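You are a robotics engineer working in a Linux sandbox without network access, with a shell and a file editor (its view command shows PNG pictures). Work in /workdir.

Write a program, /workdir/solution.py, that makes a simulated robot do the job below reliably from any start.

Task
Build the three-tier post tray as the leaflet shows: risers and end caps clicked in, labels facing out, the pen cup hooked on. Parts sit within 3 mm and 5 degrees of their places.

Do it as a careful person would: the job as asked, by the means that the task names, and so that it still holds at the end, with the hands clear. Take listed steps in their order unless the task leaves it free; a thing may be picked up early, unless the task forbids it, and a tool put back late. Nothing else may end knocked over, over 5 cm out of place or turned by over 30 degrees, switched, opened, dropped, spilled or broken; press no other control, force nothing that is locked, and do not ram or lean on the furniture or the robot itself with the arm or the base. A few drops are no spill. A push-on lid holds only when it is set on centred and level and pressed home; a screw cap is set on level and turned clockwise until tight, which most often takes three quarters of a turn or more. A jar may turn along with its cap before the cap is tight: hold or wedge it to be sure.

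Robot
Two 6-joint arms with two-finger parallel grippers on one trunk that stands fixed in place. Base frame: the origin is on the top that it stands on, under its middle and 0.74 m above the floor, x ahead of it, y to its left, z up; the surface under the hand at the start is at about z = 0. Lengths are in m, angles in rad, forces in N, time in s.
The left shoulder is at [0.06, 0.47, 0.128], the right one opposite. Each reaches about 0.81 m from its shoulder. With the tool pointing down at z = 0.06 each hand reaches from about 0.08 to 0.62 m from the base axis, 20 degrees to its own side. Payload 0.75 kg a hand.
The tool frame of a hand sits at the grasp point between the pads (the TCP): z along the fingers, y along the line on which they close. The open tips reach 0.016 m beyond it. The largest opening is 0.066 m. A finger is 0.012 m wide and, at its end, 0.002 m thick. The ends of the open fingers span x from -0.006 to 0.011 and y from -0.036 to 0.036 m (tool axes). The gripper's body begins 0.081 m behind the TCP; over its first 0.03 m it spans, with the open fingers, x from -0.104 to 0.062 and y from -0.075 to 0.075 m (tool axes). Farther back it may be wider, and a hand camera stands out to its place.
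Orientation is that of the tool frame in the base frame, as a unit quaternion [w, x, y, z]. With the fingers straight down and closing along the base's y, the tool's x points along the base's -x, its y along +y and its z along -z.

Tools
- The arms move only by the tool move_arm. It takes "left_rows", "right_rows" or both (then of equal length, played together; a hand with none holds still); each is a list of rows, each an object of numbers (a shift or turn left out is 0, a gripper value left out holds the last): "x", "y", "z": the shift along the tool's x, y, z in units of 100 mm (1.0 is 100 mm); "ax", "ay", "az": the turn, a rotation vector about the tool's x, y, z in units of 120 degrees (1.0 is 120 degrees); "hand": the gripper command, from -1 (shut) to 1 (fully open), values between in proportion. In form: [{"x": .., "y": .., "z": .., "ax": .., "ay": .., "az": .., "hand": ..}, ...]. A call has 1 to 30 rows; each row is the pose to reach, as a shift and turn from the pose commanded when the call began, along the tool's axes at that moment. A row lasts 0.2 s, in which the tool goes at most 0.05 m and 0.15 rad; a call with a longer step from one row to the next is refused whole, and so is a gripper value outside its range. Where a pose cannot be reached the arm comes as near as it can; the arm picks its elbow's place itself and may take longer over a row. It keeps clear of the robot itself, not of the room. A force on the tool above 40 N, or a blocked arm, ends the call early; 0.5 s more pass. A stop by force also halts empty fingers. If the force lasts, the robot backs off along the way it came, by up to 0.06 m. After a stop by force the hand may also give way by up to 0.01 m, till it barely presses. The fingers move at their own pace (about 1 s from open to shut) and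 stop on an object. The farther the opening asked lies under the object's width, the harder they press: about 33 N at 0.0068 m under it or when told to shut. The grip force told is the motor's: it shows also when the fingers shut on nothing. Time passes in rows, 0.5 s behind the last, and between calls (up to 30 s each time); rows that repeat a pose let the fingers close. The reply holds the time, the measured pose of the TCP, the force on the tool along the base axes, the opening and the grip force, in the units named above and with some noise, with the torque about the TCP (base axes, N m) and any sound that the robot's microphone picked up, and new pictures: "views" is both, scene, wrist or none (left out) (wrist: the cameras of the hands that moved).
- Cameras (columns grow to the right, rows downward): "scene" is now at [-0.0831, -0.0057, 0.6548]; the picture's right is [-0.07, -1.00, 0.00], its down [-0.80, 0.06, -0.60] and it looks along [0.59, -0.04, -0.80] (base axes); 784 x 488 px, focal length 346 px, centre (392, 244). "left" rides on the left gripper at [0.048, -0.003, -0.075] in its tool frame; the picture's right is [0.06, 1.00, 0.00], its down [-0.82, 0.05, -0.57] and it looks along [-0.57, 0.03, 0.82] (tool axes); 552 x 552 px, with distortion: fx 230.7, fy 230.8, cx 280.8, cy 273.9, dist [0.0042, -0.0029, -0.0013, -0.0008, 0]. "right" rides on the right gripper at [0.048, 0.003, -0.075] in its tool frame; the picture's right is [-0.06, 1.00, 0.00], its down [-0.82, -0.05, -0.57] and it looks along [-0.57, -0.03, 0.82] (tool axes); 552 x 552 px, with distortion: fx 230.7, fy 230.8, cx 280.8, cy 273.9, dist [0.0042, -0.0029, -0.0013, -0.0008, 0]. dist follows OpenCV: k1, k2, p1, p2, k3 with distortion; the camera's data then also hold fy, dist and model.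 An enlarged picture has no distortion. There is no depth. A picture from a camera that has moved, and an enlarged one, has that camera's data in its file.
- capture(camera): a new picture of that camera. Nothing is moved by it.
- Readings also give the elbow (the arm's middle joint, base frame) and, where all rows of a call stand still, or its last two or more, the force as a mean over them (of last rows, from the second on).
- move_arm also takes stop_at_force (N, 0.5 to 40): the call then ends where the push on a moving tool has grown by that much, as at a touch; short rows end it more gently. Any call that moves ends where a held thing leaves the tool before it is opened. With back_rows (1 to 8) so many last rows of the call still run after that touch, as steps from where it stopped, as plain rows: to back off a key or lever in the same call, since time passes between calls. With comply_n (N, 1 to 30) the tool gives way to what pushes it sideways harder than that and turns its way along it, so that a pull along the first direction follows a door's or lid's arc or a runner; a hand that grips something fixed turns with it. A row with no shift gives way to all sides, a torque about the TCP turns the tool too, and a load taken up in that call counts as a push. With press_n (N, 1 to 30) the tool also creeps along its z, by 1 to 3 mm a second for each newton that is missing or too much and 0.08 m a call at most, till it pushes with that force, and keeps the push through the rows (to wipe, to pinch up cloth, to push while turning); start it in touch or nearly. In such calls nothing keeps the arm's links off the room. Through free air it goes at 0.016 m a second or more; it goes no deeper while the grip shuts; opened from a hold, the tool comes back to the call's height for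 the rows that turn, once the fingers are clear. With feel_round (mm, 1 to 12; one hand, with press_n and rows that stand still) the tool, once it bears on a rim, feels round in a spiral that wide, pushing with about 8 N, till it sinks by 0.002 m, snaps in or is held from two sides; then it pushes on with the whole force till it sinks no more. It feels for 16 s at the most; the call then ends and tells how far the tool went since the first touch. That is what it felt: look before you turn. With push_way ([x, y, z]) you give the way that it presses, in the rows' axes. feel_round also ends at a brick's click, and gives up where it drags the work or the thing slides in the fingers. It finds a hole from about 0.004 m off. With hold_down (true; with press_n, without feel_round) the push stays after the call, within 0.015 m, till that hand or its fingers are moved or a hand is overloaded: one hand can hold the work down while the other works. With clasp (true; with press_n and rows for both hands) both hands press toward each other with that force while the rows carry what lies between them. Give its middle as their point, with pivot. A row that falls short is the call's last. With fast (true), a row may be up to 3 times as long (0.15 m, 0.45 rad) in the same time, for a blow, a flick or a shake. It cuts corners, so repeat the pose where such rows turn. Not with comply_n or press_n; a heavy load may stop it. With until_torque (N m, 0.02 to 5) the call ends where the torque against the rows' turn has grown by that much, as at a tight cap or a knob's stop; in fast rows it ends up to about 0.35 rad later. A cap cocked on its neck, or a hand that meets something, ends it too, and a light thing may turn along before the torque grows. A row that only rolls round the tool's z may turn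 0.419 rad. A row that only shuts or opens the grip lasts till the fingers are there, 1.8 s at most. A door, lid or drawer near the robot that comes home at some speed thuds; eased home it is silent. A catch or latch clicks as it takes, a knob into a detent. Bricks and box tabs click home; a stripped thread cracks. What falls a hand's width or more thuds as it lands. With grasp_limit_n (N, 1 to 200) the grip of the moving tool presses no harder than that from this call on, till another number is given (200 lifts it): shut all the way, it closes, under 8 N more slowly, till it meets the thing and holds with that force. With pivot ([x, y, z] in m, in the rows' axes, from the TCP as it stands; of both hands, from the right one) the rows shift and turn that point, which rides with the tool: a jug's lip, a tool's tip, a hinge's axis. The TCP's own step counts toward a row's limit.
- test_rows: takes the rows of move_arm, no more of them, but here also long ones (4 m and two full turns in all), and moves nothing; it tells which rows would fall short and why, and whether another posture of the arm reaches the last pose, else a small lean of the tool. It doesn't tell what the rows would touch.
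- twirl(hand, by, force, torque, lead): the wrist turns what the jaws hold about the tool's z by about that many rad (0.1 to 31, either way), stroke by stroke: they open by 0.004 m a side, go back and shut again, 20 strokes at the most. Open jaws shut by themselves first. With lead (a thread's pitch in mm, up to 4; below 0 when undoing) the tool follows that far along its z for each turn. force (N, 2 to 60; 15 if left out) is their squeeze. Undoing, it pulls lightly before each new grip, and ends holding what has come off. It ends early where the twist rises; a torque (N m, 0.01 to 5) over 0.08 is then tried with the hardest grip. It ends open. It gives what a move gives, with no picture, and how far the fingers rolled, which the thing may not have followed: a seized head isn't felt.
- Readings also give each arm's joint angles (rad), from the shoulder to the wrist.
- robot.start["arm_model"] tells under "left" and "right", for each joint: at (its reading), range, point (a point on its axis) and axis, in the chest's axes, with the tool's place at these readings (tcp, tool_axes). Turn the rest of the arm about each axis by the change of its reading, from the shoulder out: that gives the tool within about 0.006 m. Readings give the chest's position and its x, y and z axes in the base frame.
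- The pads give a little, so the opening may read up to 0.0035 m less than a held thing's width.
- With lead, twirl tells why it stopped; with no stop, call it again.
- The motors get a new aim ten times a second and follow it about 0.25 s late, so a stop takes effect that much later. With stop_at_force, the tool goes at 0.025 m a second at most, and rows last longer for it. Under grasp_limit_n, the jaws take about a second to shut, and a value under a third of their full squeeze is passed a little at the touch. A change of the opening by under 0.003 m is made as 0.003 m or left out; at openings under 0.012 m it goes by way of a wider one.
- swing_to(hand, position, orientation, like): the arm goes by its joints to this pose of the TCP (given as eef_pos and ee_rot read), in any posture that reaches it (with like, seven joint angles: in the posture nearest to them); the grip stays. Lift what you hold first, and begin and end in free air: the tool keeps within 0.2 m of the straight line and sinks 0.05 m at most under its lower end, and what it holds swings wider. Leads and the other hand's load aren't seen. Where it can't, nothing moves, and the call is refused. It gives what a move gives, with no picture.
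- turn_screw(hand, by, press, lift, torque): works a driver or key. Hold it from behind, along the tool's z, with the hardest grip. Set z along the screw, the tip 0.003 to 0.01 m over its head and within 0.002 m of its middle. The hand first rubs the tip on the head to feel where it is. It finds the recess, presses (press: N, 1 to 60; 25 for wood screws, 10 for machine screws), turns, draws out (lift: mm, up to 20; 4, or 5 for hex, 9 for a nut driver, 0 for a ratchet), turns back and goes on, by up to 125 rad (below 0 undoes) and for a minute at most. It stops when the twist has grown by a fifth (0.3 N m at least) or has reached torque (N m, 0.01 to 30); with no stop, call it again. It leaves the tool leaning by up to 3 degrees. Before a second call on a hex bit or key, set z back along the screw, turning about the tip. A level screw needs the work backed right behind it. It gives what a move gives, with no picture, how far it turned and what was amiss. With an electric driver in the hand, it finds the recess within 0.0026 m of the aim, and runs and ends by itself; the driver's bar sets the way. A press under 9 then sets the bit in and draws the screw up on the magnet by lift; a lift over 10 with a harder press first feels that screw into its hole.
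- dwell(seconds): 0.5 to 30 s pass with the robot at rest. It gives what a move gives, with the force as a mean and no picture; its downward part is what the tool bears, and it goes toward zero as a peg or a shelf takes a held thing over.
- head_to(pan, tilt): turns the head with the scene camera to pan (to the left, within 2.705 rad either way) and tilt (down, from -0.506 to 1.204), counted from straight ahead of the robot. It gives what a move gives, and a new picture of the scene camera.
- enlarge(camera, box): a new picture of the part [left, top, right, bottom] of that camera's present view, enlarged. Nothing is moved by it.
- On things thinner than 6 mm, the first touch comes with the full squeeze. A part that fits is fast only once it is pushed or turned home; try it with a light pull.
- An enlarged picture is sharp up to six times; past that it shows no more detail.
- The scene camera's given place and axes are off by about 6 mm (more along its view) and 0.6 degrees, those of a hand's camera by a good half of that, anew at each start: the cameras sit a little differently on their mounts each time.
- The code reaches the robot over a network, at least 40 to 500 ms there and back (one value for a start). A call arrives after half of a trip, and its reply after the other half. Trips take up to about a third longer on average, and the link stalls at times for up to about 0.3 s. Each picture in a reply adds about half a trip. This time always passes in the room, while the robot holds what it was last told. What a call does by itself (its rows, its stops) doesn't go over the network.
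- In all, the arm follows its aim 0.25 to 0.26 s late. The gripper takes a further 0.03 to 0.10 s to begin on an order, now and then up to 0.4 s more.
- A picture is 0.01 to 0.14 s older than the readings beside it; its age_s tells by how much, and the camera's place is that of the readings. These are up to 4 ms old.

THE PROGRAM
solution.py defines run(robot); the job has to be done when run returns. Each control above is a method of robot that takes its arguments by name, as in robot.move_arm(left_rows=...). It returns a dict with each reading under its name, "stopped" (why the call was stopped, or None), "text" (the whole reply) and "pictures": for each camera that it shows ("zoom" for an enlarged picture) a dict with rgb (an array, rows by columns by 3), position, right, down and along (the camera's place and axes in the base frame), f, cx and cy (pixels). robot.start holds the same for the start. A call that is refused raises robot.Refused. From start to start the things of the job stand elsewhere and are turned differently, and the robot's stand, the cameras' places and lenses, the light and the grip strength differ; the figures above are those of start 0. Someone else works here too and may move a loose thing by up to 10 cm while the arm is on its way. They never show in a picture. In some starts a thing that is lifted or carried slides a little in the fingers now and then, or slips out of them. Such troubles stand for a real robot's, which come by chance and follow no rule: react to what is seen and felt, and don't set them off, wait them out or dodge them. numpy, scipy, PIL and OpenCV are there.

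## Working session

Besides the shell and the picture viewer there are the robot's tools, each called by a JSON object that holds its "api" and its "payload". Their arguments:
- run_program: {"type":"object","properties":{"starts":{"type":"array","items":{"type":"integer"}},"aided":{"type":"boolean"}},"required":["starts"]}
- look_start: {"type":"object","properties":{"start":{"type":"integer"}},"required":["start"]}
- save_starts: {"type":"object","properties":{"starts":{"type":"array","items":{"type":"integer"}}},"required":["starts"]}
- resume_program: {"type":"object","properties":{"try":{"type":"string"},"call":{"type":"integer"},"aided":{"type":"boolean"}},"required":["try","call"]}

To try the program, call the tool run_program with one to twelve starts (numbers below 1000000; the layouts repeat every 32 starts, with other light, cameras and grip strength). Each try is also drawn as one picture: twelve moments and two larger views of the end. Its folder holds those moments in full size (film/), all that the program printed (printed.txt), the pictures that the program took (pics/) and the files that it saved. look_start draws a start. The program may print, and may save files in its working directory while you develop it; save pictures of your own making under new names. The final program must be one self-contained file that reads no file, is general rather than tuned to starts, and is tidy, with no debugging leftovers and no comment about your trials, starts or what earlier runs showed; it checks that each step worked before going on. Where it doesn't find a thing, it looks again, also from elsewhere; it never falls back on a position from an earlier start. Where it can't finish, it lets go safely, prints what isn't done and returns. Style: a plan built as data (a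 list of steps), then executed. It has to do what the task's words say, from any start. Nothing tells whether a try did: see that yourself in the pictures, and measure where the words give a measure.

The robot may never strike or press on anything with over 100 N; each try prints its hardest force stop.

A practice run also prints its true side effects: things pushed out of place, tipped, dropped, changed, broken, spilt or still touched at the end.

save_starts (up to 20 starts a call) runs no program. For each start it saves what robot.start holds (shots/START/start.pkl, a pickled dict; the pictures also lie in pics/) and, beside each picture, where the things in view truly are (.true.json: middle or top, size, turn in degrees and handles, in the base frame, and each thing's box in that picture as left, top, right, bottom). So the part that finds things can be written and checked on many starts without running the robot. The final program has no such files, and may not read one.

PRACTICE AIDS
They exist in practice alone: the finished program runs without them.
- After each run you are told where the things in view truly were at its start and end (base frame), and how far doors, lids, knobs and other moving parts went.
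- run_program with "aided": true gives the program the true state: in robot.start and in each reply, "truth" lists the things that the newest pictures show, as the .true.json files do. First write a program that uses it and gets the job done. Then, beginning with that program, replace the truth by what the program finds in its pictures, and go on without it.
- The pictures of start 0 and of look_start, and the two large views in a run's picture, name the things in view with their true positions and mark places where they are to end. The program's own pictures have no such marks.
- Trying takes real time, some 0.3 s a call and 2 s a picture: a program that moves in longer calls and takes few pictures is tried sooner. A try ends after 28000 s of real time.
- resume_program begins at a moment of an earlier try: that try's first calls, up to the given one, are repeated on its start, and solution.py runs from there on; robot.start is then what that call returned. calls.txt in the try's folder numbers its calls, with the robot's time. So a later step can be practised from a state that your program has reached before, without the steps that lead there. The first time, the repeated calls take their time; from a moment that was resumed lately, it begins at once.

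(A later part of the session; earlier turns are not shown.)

View /tmp/m.png

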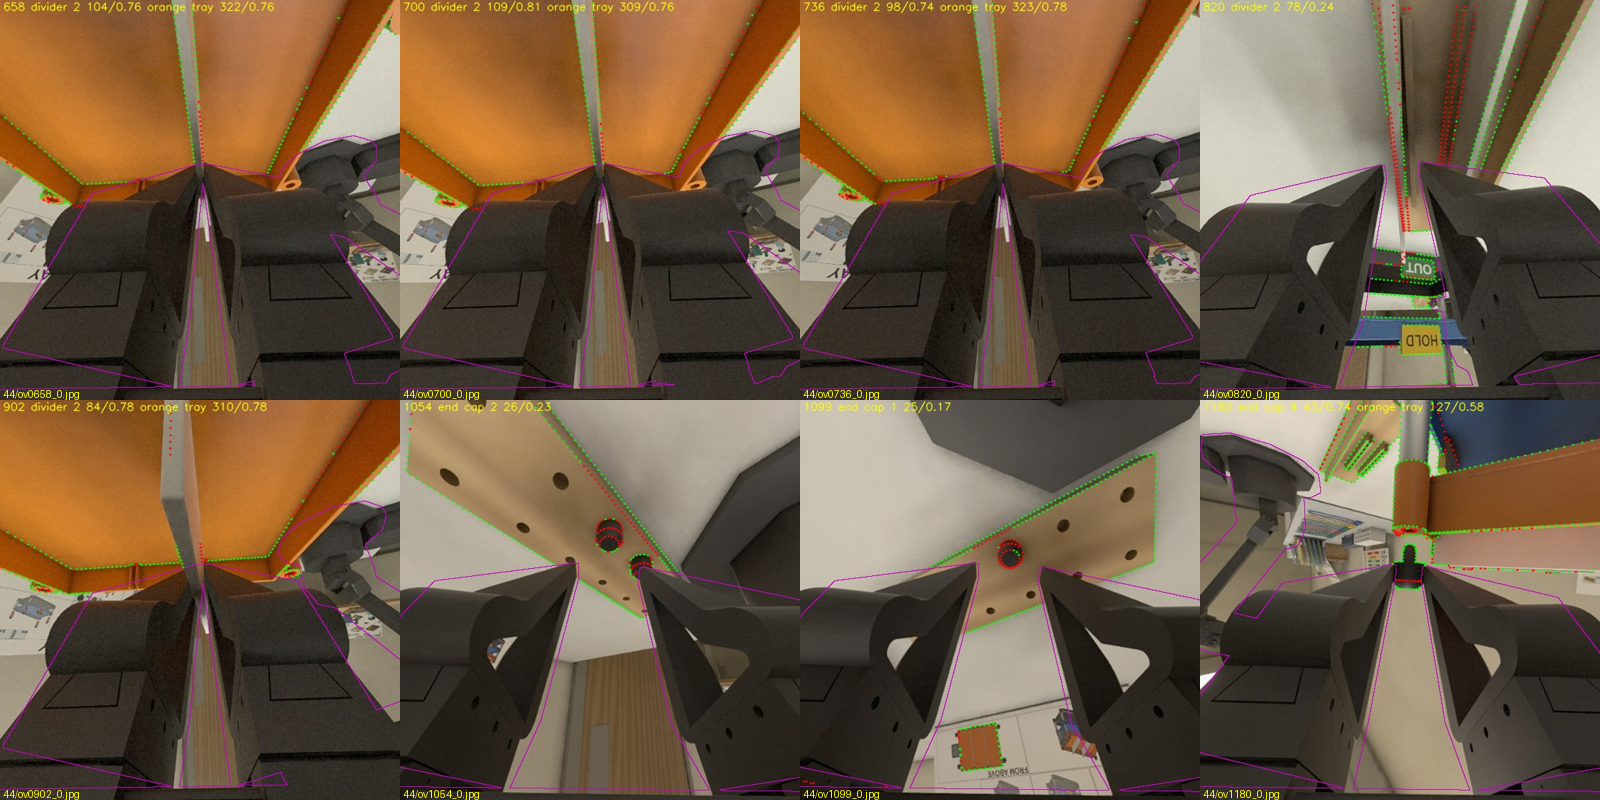

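```bash
cd /workdir && wc -l src/* && cat build.sh && cat src/i_skills.py
```

```text
   105 src/a_geom.py
   153 src/b_shapes.py
   323 src/c_vision.py
   190 src/d_parts.py
   357 src/e_arm.py
   197 src/f_cell.py
   221 src/g_find.py
   156 src/h_grasp.py
   268 src/i_skills.py
   327 src/j_job.py
  2297 total
#!/bin/bash
# usage: build.sh [dev files...]
cd /workdir; cat src/[a-z]_*.py "$@" > solution.py; python3 -c "import ast;ast.parse(open('solution.py').read())"

# ---------------------------------------------------------------- taking, fitting and pressing parts

def peek(cell, point, offsets):
    """Brings a hand's camera to one of the offsets from a point, looking at it; returns the view from there."""
    turns = np.array([rz(yaw * DEG) @ ry(math.pi - slant) for yaw in range(0, 360, 15) for slant in (-0.3, 0, 0.3, 0.6)])
    best = None
    for arm in (arm for arm in cell.arms if not arm.held):
        tools = np.repeat(turns[None], len(offsets), 0)
        tools[..., :3, 3] = point + np.array(offsets)[:, None] - turns[:, :3, :3] @ arm.lens[:3, 3]
        x, y, z = np.einsum("oi,otij->jot", -np.array(offsets), (tools @ arm.lens)[..., :3, :3])
        aside = np.hypot(x, y + 0.3 * z) / np.maximum(z, 1e-3)
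        found = first_free(cell, arm, tools, ease(arm, tools) + np.where(aside < 0.55, 4 * aside ** 2, np.inf), [WIDEST],
                           need=0.03)
        if found and (not best or found[0] < best[0]):
            best = found[0], arm, tools[found[1]]
    if best:
        cell.travel(best[1], best[1].reach(best[2]), WIDEST)
    return best and cell.capture(best[1])


def settle(arm, goal, keys=((0, 0, 0),), slack=(1.3, 1.3), axes=np.eye(4), tries=6):
    """Corrects the hand until the key points (in its frame) lie within the slack (mm along the axes) of the goal's."""
    for _ in range(tries):
        miss = (apply(arm.hand.world, keys) - apply(goal, keys)) @ axes[:3, :3] / MM
        good = np.linalg.norm(miss[:, :2] / slack, axis=1).max() < 1 and np.abs(miss[:, 2]).max() < 2
        if good and norm(rotvec(inv(goal) @ arm.hand.world)) < 1.2 * DEG:
            break
        arm.move(goal)
        if arm.touching:
            break


def take(cell, part, grasp, wary):
    """Grips the part, lifts it and looks how it lies in the hand. A wary hand gives up on a poor sight of it."""
    arm, kind = grasp.arm, part.kind

    def goal(height):
        return shift(z=height) @ part.world @ grasp.start @ grasp.tool

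    def look():
        (due, share), = cell.look(arm, part)
        log("  look", due, share, twist(inv(arm.hand.world) @ goal(0)) * U6)
        if due > 8 and share < (0.25 if wary else 0.08):
            raise Stopped(f"the {part.name} is not where it was")

    def miss():
        return twist(inv(arm.hand.world) @ goal(0)) * (1, 0, 1, 0, 1, 0)

    part.doubted = True
    cell.travel(arm, arm.reach(goal(HOVER[2])), grasp.opening)
    look()
    for height, slack in ((0.018, 2), (0, 1.5)):
        settle(arm, goal(height), slack=(slack, slack), tries=3)
        look()
    if norm(miss()[:3]) > 0.003:
        settle(arm, goal(0), tries=3)
    offset = miss()
    if norm(offset[:3]) > 0.006:
        raise Stopped(f"the hand does not get to the {part.name}")
    arm.grip(0)
    log("  grip", arm.opening, arm.squeeze)
    if not max(grasp.width - 0.004, 0.0007) < arm.opening < grasp.width + 0.003:
        raise Stopped(f"the fingers missed the {part.name}")
    offset[[1, 3]] = np.sign(apply(inv(grasp.tool), part.shape.middle)[1]) * np.multiply(kind.droop, (MM, DEG))
    unsure = np.array([0.8, 0.3, 0.8, 0.5, 1.2, 0.5]) * (3 if kind in TRAYS else 1) * np.repeat([MM, DEG], 3)
    part.origin = part.world, part.parent
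    cell.world.put(part, arm.hand.world @ untwist(offset) @ inv(grasp.tool), arm.hand, unsure + np.abs(offset) / 5,
                   arm.hand.world)
    arm.held, arm.grasp, arm.gripped, arm.taken = part, grasp, arm.opening, arm.hand.world
    arm.move(shift(*HOVER * (1 + kind.mass)) @ arm.hand.world, learn=0)
    (due, share), = observe(cell, arm)
    if wary and due > 15 and share < 0.22:
        raise Misheld(f"the {part.name} does not lie in the hand as it should")


def observe(cell, arm, *others):
    """Checks that the hand still has its part, and looks how it lies there and where the other things are."""
    part, world = arm.held, cell.world
    if not arm.holding:
        raise Stopped(f"the {part.name} has slipped out")
    views = [cell.capture(arm)]
    if part.kind in (*TRAYS, CUP, DIVIDER):
        views.append(cell.close_up(part, *others))
    before, best = world.saved(), None
    for slide, swing in ((0.3, 0.4), (5, 8)):
        world.restore(before)
        world.loosen(part, np.array([slide * MM, 0, slide * MM, 0, swing * DEG, 0]), arm.hand.world)
        support = cell.fit(views, [part, *others])
        log("  held", slide, support, twist(part.local @ arm.grasp.tool) * U6)
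        if not best or support[0][1] > 1.15 * best[0][0][1] + 0.03:
            best = support, world.saved()
    world.restore(best[1])
    return best[0]


def let_go(cell, arm, where, carrier):
    part, tool = arm.held, inv(arm.held.local)
    arm.grip(arm.grasp.opening)
    arm.held = part.origin = None
    cell.world.put(part, where, carrier, doubt(1.2, 1.5, 1.2, 0.8))
    arm.move(shift(*HOVER) @ where @ tool)


def misfit(part, carrier, seat):
    """Where the part's key points are from their seats, in mm along the carrier's axes."""
    keys = np.array(part.kind.keys) * MM
    misses = [apply(inv(carrier.world) @ part.world @ turn, keys) - apply(seat, keys) for turn in part.kind.turns]
    return min(misses, key=norm) / MM


class Seeker:
    """Chooses where to aim a part, from where it has failed to go in and how it drifted on its way down."""

    def __init__(self, chance, slack):
        self.slack, self.seats, self.weights = np.array(slack), chance.normal(0, 1, (400, 2)), np.ones(400)
        self.drift, self.aim = np.zeros(2), np.zeros(2)

    def learn(self, above, landed, entered):
        self.drift += 0.6 * (np.clip(landed - above, -2, 2) - self.drift)
        self.aim = -self.drift
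        if not entered:
            self.weights[lengths(self.seats - landed / self.slack) < 1.1] *= 0.15
            self.aim += self.seats[(self.weights @ (lengths(self.seats[:, None] - self.seats) < 1)).argmax()] * self.slack


def insert(cell, arm, carrier, seat, wary):
    """Lowers the held part into its seat on the carrier, pushes it home and lets go."""
    part, grasp = arm.held, arm.grasp
    kind, entry, clicks = part.kind, part.kind.entry * MM, cell.link.clicks
    tools = carrier.world @ seat @ np.array(kind.turns) @ inv(part.local)
    lift = kind.approach(carrier.world)
    found = first_free(cell, arm, tools, ease(arm, tools, kind.tilt, lift), [grasp.opening, grasp.width + 0.004], [part],
                       lift, 1e-5)
    if not found:
        raise Blocked(f"no room for the hand where the {part.name} goes")
    turn, seeker = kind.turns[found[1][0]], Seeker(cell.chance, kind.slack)

    def goal(height):
        return carrier.world @ shift(*seeker.aim * MM, height) @ seat @ turn @ inv(part.local)

    def line_up(height, wider):
        settle(arm, goal(height), apply(part.local, np.array(kind.keys) * MM), np.multiply(kind.slack, wider),
               carrier.world, 3 if wider > 1 else 7)

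    def look():
        support = observe(cell, arm, carrier)[1]
        log("  seat", misfit(part, carrier, seat).ravel())
        return support

    def aside():
        return misfit(part, carrier, seat)[:, :2].mean(0)

    def entered():
        log("  down", misfit(part, carrier, seat).ravel(), arm.force)
        return cell.link.clicks > clicks or misfit(part, carrier, seat)[:, 2].max() < kind.entry - 4.5

    def tip():
        return arm.hand.world[:3, 3] if kind in TRAYS else apply(carrier.world @ seat, np.mean(kind.keys, axis=0) * MM)

    def lower(exact):
        line_up(entry + 0.007, 2)
        look()
        line_up(entry + 0.003, 1)
        log("  lined", seeker.aim, misfit(part, carrier, seat).ravel())
        above = aside()
        arm.move(goal(entry - 0.003), learn=0, gap=0.002)
        landed = aside()
        if not entered():
            arm.move(goal(entry - 0.007), learn=0, gap=0.002)
        if not entered():
            arm.push((1, 2, 3), tip())
        if entered():
            arm.move(goal(-0.002), learn=0, gap=0.004)
        look()
        if not entered():
            seeker.learn(above, landed, False)
        elif exact and np.abs(aside() * kind.slides).max() > 1.5:
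            seeker.learn(above, aside(), True)
        else:
            return True

    cell.travel(arm, arm.reach(shift(*lift) @ goal(0)))
    due, share = look()
    if wary and due > 25 and share < 0.12:
        carrier.bottom.doubted = True
        raise Stopped(f"the {carrier.name} is not where it was")
    try:
        if not any(lower(attempt < 3) for attempt in range(6)):
            arm.move(goal(lift[2]))
            arm.move(shift(*lift) @ goal(0))
            raise Stopped(f"the {part.name} does not go in")
        if kind.push and cell.link.clicks == clicks:
            arm.push(kind.push * np.array([0.3, 0.6, 0.8, 1]), tip())
            log("  pushed", misfit(part, carrier, seat).ravel(), arm.force)
            arm.relax()
    except Stopped:
        if cell.link.clicks == clicks:
            raise
    let_go(cell, arm, carrier.world @ seat @ turn, carrier)
    part.clicked, part.doubted = cell.link.clicks > clicks, False
    log("  after", cell.look(arm, part), misfit(part, carrier, seat).ravel())


def press(cell, part, force):
    """Presses a riser down by its shoulder, or a cap by its top, with the fingertips until it clicks."""
    opening, upright = 0.0085 * (part.kind is RISER), np.sign(part.world[2, 2])
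    point = np.array([0, 0, upright * RISER_LENGTH / 2 * MM if opening else part.shape.most[2]])
    holds = np.array([shift(*point) @ (np.eye(4) if upright > 0 else OVER) @ turn @ ry(math.pi - slant) @
                      shift(-0.0012 - 0.004 * min(slant / 0.15, 1), 0, -0.0167) for slant in np.arange(9) * 0.1 for turn in SPINS])
    tools, best, clicks = shift(z=0.004) @ part.world @ holds, None, cell.link.clicks
    for arm in cell.arms:
        found = first_free(cell, arm, tools, ease(arm, tools, 0, 0.02 * UP), [opening], [part], 0.02 * UP)
        if found and (not best or found[0] < best[0]):
            best = found[0], arm, holds[found[1]]
    if not best:
        raise Stopped(f"no hand gets at the {part.name}")
    _, arm, hold = best
    wider = opening + 0.008 * (opening > 0)
    cell.travel(arm, arm.reach(shift(z=0.02) @ part.world @ hold), wider)
    cell.look(arm, part)
    settle(arm, shift(z=0.014 if opening else 0.005) @ part.world @ hold, [(0, 0, 0.0167)], (1, 1))
    arm.move(shift(z=0.003 if opening else 0) @ part.world @ hold, learn=0, gap=0.004)
    if opening:
        arm.grip(opening)
    joints = arm.reach(part.world @ hold)
    for push in np.arange(6, force + 1, 6):
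        arm.push([push], apply(part.world, point), joints)
        log("  press", push, twist(inv(part.world @ hold) @ arm.hand.world) * U6, arm.force, arm.opening)
        if cell.link.clicks > clicks:
            part.clicked = True
            break
    arm.relax(wider)
    arm.move(shift(z=0.025) @ part.world @ hold, wider)


def set_down(cell, arm, where):
    """Lays the held part on the table."""
    part = arm.held
    tools = where @ np.array(part.kind.turns) @ inv(part.local)
    found = first_free(cell, arm, tools, ease(arm, tools, part.kind.tilt), [arm.grasp.opening], [part], need=-0.003)
    if not found:
        raise Blocked(f"no room for the hand where the {part.name} is to lie")
    where = where @ part.kind.turns[found[1][0]]

    def goal(height):
        return shift(z=height) @ where @ inv(part.local)

    cell.travel(arm, arm.reach(goal(0.025)))
    observe(cell, arm)
    settle(arm, goal(0.01), slack=(3, 3), tries=2)
    arm.move(goal(-0.0015), learn=0, gap=0.004)
    if apply(part.world, part.shape.hull)[:, 2].min() > 0.001:
        arm.move(goal(-0.0015), gap=0.004)
    where = shift(*(part.middle - apply(where, part.shape.middle))[:2]) @ where
    let_go(cell, arm, where, None)
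    cell.world.loosen(part, doubt(2, 0, 0, 2))
    log("  laid", cell.look(arm, part), twist(part.world) * U6)


def put_back(cell, arm):
    """Takes the hand back to where it gripped its part, and lets go there."""
    part = arm.held
    cell.travel(arm, arm.reach(shift(*HOVER * (1 + arm.load)) @ arm.taken))
    settle(arm, shift(z=0.018) @ arm.taken, tries=3)
    arm.move(arm.taken, learn=0, gap=0.004)
    part.local = inv(arm.hand.world) @ part.origin[0]
    let_go(cell, arm, *part.origin)
```

```bash
cd /workdir && cat src/j_job.py
```

```text
# ---------------------------------------------------------------- the plan

@dataclass
class Step:
    """Fit a part whose name begins so into a seat on the carrier; with no carrier, set it out on the table."""

    what: str
    carrier: str = None
    seat: np.ndarray = None
    part: Part = None
    done: bool = False


def leaflet_steps():
    label, tier = place(0, -78.5, 8), place(z=TRAY_HEIGHT + RISER_LENGTH)

    def risers(tray):
        return [Step("riser", tray, place(x, y, TRAY_HEIGHT + RISER_LENGTH / 2)) for x, y in BOSSES]

    return [
        Step("black tray"),
        *risers("black tray"), Step("green label", "black tray", label),
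        Step("blue tray", "black tray", tier),
        *risers("blue tray"), Step("yellow label", "blue tray", label),
        Step("orange tray", "blue tray", tier),
        Step("red label", "orange tray", label), *(Step("divider", "orange tray", place(x, 0, 3)) for x in GUIDES),
        Step("pen cup", "orange tray", place(135.8, 0, TRAY_HEIGHT - 67.4)),
        *(Step("end cap", "orange tray", place(x, y, TRAY_HEIGHT)) for x, y in BOSSES),
    ]


# ---------------------------------------------------------------- carrying the plan out

BETWEEN_THE_ARMS = place(265, 40, FOOT_HEIGHT, -25)
ATTEMPTS = 10


class Job:
    def __init__(self, robot):
        self.cell = Cell(robot)
        self.world, self.parts = self.cell.world, self.cell.parts
        self.site = self.reserved = self.trouble = self.reviewed = None
        self.shaken = False

    def prepare(self):
        """Parks the arms, finds all things, ties the cameras to the arms and chooses where to build."""
        cell = self.cell
        cell.link.call("head_to", pan=0.0, tilt=0.95)
        self.review()
        for arm in cell.arms:
            cell.calibrate(arm)
        missing = [part.name for part in self.parts.values() if not part.known and part.shape.radius > 0.05]
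        if missing:
            raise Stopped("not found: " + ", ".join(missing))
        for name in ("rack", "stand"):
            view = peek(cell, self.parts[name].middle, RING[::3] * 0.08 + 0.25 * UP)
            if view:
                log("peek", name, cell.fit([view], [self.parts[name]]))
        self.choose_site()
        return True

    def loose(self):
        return [part for part in self.cell.movables if part.kind not in TRAYS]

    def choose_site(self):
        tray, loose = self.parts["black tray"], self.loose()
        fixed, small = floor_without(self.cell, [tray, *loose]), [Floor([footprint(part)]) for part in loose]
        moves = lattice((-60, -90, -35), (60, 90, 35), 5)
        sites = np.array([shift(x * MM, y * MM) @ BETWEEN_THE_ARMS @ rz(turn * DEG) for x, y, turn in moves])
        points = tray.shape.dots[tray.shape.dots[:, 2] < 0.001]
        points = np.vstack([cv2.convexHull(tray.shape.hull[:, :2].astype(np.float32))[:, 0], points[::4, :2],
                            points[np.abs(points[:, 1]) > 0.079, :2]])
        points = points @ sites[:, :2, :2].transpose(0, 2, 1) + sites[:, None, :2, 3]
        prices = ((moves / (30, 45, 20)) ** 2).sum(1) + (0.015 / np.maximum(fixed.room(points) - 0.008, 1e-4)) ** 2
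        prices += sum(1.0 * (floor.room(points) < 0.03) for floor in small)
        self.site = sites[prices.argmin()]
        self.reserved = [footprint(tray, self.site)]
        log("site", moves[prices.argmin()], prices.min(), fixed.room(points[prices.argmin()]))

    def review(self):
        """With both arms parked, looks over the table, checks what has changed or is in doubt and finds what is lost."""
        cell, parts = self.cell, [part for part in self.parts.values() if not part.bottom.parent]
        if self.reviewed == cell.link.moves and not any(part.lost or part.doubted for part in parts):
            return
        cell.park()
        view = cell.capture()
        for part in parts:
            if part.lost or part.known and (part.doubted or not (part.parent and part.fitted) and self.stirred(part, view)):
                self.find(part)
        cell.fit([view], [])
        sketch, self.reviewed = Sketch(cell, view, 2), cell.link.moves
        for part in parts:
            part.backdrop = sketch if part.known else part.backdrop

    def stirred(self, part, view):
        """Whether the overview has changed where it showed a thing."""
        if part.backdrop is None:
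            return True
        then = part.backdrop
        at = (then.which == then.things.index(part)) & view.clear(then.pixels)
        pixels = then.pixels[at]
        if len(pixels):
            now = view.render(self.world.things, pixels)[0]
            pixels = pixels[now == self.world.things.index(part)]
        if len(pixels) < 4:
            return False
        gaps = np.linalg.norm(tone(view.sample(view.tones(0.8), pixels)) - tone(view.sample(then.view.tones(0.8), pixels)), axis=1)
        return (gaps > 2.5).mean() > (0.04 if part.shape.radius > 0.09 else 0.2)

    def find(self, part):
        """Looks for a thing from the head; then, if it is missing or in doubt, with the hands' cameras."""
        cell = self.cell
        if part.origin:
            self.world.put(part, *part.origin, doubt(1.5, 1, 2, 2))
        there = locate(cell, part, cell.overview)
        if not there and (there is False or part.doubted) and cell.board.known and part.searches < 3:
            part.searches += 1
            spots = [np.array([x, y, 0]) for x in (0.47, 0.2) for y in (0, -0.28, 0.28)]
            for spot in [part.middle] * part.known + sorted(spots, key=lambda spot: norm(spot - part.middle)):
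                view = peek(cell, spot, np.vstack([RING[::2] * 0.1 + height * UP for height in (0.26, 0.36)]))
                if view:
                    cell.fit([view], [])
                    verdict = locate(cell, part, view)
                    there = there if verdict is None else verdict
                    if there is not False:
                        break
            cell.park()
        part.lost, part.doubted, part.origin = there is False, False, None
        log("found", part.name, there, twist(part.world) * U6)

    def read(self, label):
        """Makes sure which face of a label bears the text."""
        for side in (1, -1):
            if not label.read:
                ways = [apply(pose(label.world[:3, :3]), (x, y * side, 0)) for x in (-0.04, 0, 0.04) for y in (0.1, -0.1)]
                view = peek(self.cell, label.middle, [way + height * UP for way in ways[::1 if side > 0 else 2]
                                                      for height in (0.15, 0.2)])
                if view:
                    self.cell.fit([view], [label])
                    read_label(self.cell, label, self.cell.enlarge(view, apply(label.world, label.shape.corners), 3))
        if not label.read:
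            raise Stopped(f"the {label.name}'s text does not show")

    def lay(self, part, grasp, wary):
        log("== lay", part.name, grasp.arm.side, twist(grasp.tool) * U6, grasp.cost, twist(grasp.end) * U6)
        part.moves += 1
        take(self.cell, part, grasp, wary)
        set_down(self.cell, grasp.arm, grasp.end)

    def goal(self, part):
        """Where a part will end, or one like it."""
        where, steps = np.eye(4), leaflet_steps()
        step = next(step for step in steps[::-1] if part.name.startswith(step.what))
        while step.carrier:
            where = step.seat @ where
            step = next(each for each in steps if each.what == step.carrier)
        return (self.parts["black tray"].world if self.parts["black tray"].fitted else self.site) @ where

    def shift_aside(self, part, wary, goal, fitting=True):
        """Lays a part down where it is better to take, or else first moves a neighbour that is in the hand's way."""
        grasp = way_round(self.cell, part, goal, self.reserved, fitting)
        if grasp:
            return self.lay(part, grasp, wary)
        near = [other for other in self.loose() if 0 < norm(other.middle - part.middle) < part.shape.radius + 0.12]
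        for other in near:
            other.lost = True
        helps = near and way_round(self.cell, part, goal, self.reserved, fitting)
        for other in near:
            other.lost = False
        for other in sorted(near if helps else [], key=lambda other: norm(other.middle - part.middle)):
            reserved = self.reserved + [part.middle + RING * (part.shape.radius + 0.06)]
            grasp = way_round(self.cell, other, self.goal(other), reserved, True)
            if grasp:
                return self.lay(other, grasp, wary)
        raise Blocked(f"no hand gets at the {part.name}")

    def set_out(self, step, wary):
        """Clears the site and sets the bottom tray on it."""
        tray = step.part = self.parts[step.what]
        off = twist(inv(self.site) @ tray.world)
        if norm(off[:2]) < 0.012 and abs(off[5]) < 7 * DEG:
            tray.fitted = True
            return True
        near = [part for part in self.loose() if Floor(self.reserved).room(footprint(part)) < 0.025]
        for part in near:
            grasp = way_round(self.cell, part, self.goal(part), self.reserved, True)
            if grasp:
                return self.lay(part, grasp, wary)
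        if near:
            return self.shift_aside(near[0], wary, self.goal(near[0]))
        if floor_without(self.cell, [tray]).room(apply(self.site, tray.shape.dots)) < 0.008:
            return self.choose_site()
        grasp = choose_grasp(self.cell, tray, [self.site])
        return self.lay(tray, grasp, wary) if grasp else self.shift_aside(tray, wary, self.site, False)

    def seated(self, step):
        """Looks at the step's part and tells whether it sits in its seat."""
        part, carrier = step.part, self.parts[step.carrier]
        (due, share), _ = self.cell.watch(part, carrier)
        if due > 10 and share < 0.12 and not part.clicked:
            part.doubted = True
            self.find(part)
        miss = misfit(part, carrier, step.seat)
        log("  seated", due, share, miss.ravel())
        return part.known and (part.clicked or max(np.abs(miss[:, :2]).max(), miss[:, 2].max()) < 2.6)

    def finish(self, step):
        """Presses home a part that has been let go in its seat and has yet to click, and checks that it sits."""
        part, carrier = step.part, self.parts[step.carrier]
        if part.kind in (RISER, CAP) and not part.clicked and part.presses < 3:
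            part.presses += 1
            return press(self.cell, part, 24 + 6 * min(part.presses, 2))
        part.fitted = self.seated(step)
        if part.clicked:
            goals = carrier.world @ step.seat @ np.array(part.kind.turns)
            self.world.put(part, min(goals, key=lambda goal: norm(twist(inv(goal) @ part.world))), carrier,
                           doubt(0.3, 0.3, 0.4, 0))
        elif part.known:
            self.world.put(part, part.world, carrier if part.fitted else None, doubt(1, 1, 0.5, 0.5))
        return part.fitted

    def fit(self, step, wary):
        """Does the next thing toward getting a part into the step's seat; tells whether it is there."""
        cell, carrier = self.cell, self.parts[step.carrier]
        if not carrier.known:
            raise Stopped(f"the {carrier.name} is not in sight")
        if step.part and step.part.known and step.part.parent is carrier:
            return self.finish(step)
        goal = carrier.world @ step.seat
        parts = [part for part in self.world.things if part.name.startswith(step.what) and not part.fitted]
        if not parts:
            raise Stopped(f"no {step.what} is in sight")
        parts.sort(key=lambda part: norm(part.middle - goal[:3, 3]))
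        parts = [part for part in parts if part.parent is None] + [part for part in parts if part.parent][:3]
        if not parts[0].read:
            return self.read(parts[0])
        grasps = [(choose_grasp(cell, part, [goal], fitting=True), part) for part in parts]
        grasp, step.part = min(grasps, key=lambda pair: pair[0].cost - 3 * (pair[1].parent is None) if pair[0] else np.inf)
        if not grasp:
            return self.shift_aside(step.part, wary, goal)
        detour = grasp.cost > 5 and way_round(cell, step.part, goal, self.reserved, True)
        if detour and detour.cost + 1 + step.part.moves < grasp.cost:
            return self.lay(step.part, detour, wary)
        log("== fit", step.part.name, grasp.arm.side, twist(grasp.tool) * U6, grasp.opening, grasp.cost)
        take(cell, step.part, grasp, wary)
        insert(cell, grasp.arm, carrier, step.seat, wary)

    def recover(self):
        """After a mishap: notes where it was, frees the hands of what they no longer hold and draws them up."""
        for arm in self.cell.arms:
            if arm.held and not arm.holding:
                log("dropped", arm.held.name, arm.opening)
                self.world.put(arm.held, arm.held.world, None, np.zeros(6))
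                arm.held.lost, arm.held = True, None
            if not arm.parked:
                arm.shunned.append(arm.joints)
                arm.trim, arm.anchored = np.clip(arm.trim, -0.015, 0.015), False
                if not arm.held:
                    arm.grip(min(arm.opening + 0.01, WIDEST))
                with suppress(Stopped):
                    arm.move(shift(z=0.025) @ arm.hand.world, learn=0)

    def put_away(self, arm, troubles):
        """Lays down what a hand holds, wherever there is room, or else puts it back."""
        part = arm.held
        poses, prices = free_poses(self.cell, part, self.reserved)
        if not arm.grasp.fitting:
            poses, prices = np.vstack([poses, [arm.grasp.end]]), np.append(prices, -2)
        tools = poses[:, None] @ np.array(part.kind.turns) @ inv(part.local)
        found = first_free(self.cell, arm, tools, ease(arm, tools, part.kind.tilt) + prices[:, None], [arm.grasp.opening],
                           [part], need=-0.003)
        if found and troubles % 3 < 2 and not isinstance(self.trouble, Misheld):
            return set_down(self.cell, arm, poses[found[1][0]])
        return put_back(self.cell, arm)

    def advance(self, step, troubles):
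        """One move toward a step; tells whether the step is done."""
        arm, wary = self.cell.holder, troubles < 2
        if not arm:
            self.review()
            return self.fit(step, wary) if step.carrier else self.set_out(step, wary)
        if arm.held is not step.part or not arm.grasp.fitting or troubles % 3 == 0 or isinstance(self.trouble, Blocked):
            return self.put_away(arm, troubles)
        if self.parts[step.carrier].bottom.doubted:
            self.review()
        return insert(self.cell, arm, self.parts[step.carrier], step.seat, wary)

    def clear_hands(self, troubles):
        if self.cell.holder:
            return self.put_away(self.cell.holder, troubles)
        self.cell.park()
        return True

    def persist(self, action):
        """Repeats an action until it reports success, recovering from mishaps; tells whether it did."""
        troubles, self.trouble = 0, None
        for arm in self.cell.arms:
            arm.shunned = []
        for _ in range(3 * ATTEMPTS):
            try:
                if self.shaken:
                    self.shaken = False
                    self.recover()
                if action(troubles):
                    return True
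            except (Stopped, self.cell.link.robot.Refused, ValueError, cv2.error) as trouble:
                print("Trouble:", trouble)
                troubles, self.trouble, self.shaken = troubles + 1, trouble, True
                if troubles == ATTEMPTS:
                    break
        return False


def run(robot):
    steps, job = leaflet_steps(), Job(robot)
    last_look = [step for step in steps if step.what.endswith(("label", "divider", "cup"))]
    if job.persist(lambda _: job.prepare()):
        for step in steps + last_look:
            step.done = job.persist(lambda troubles: job.advance(step, troubles))
            log("#### step", step.what, step.done)
            if not step.done and step.what.endswith(("tray", "riser")):
                break
    job.persist(job.clear_hands)
    undone = [step.what + (f" on the {step.carrier}" if step.carrier else "") for step in steps
              if not step.done or step.part.kind in (RISER, CAP) and not step.part.clicked]
    print("Not done: " + "; ".join(undone) if undone else "The post tray is built.")
```

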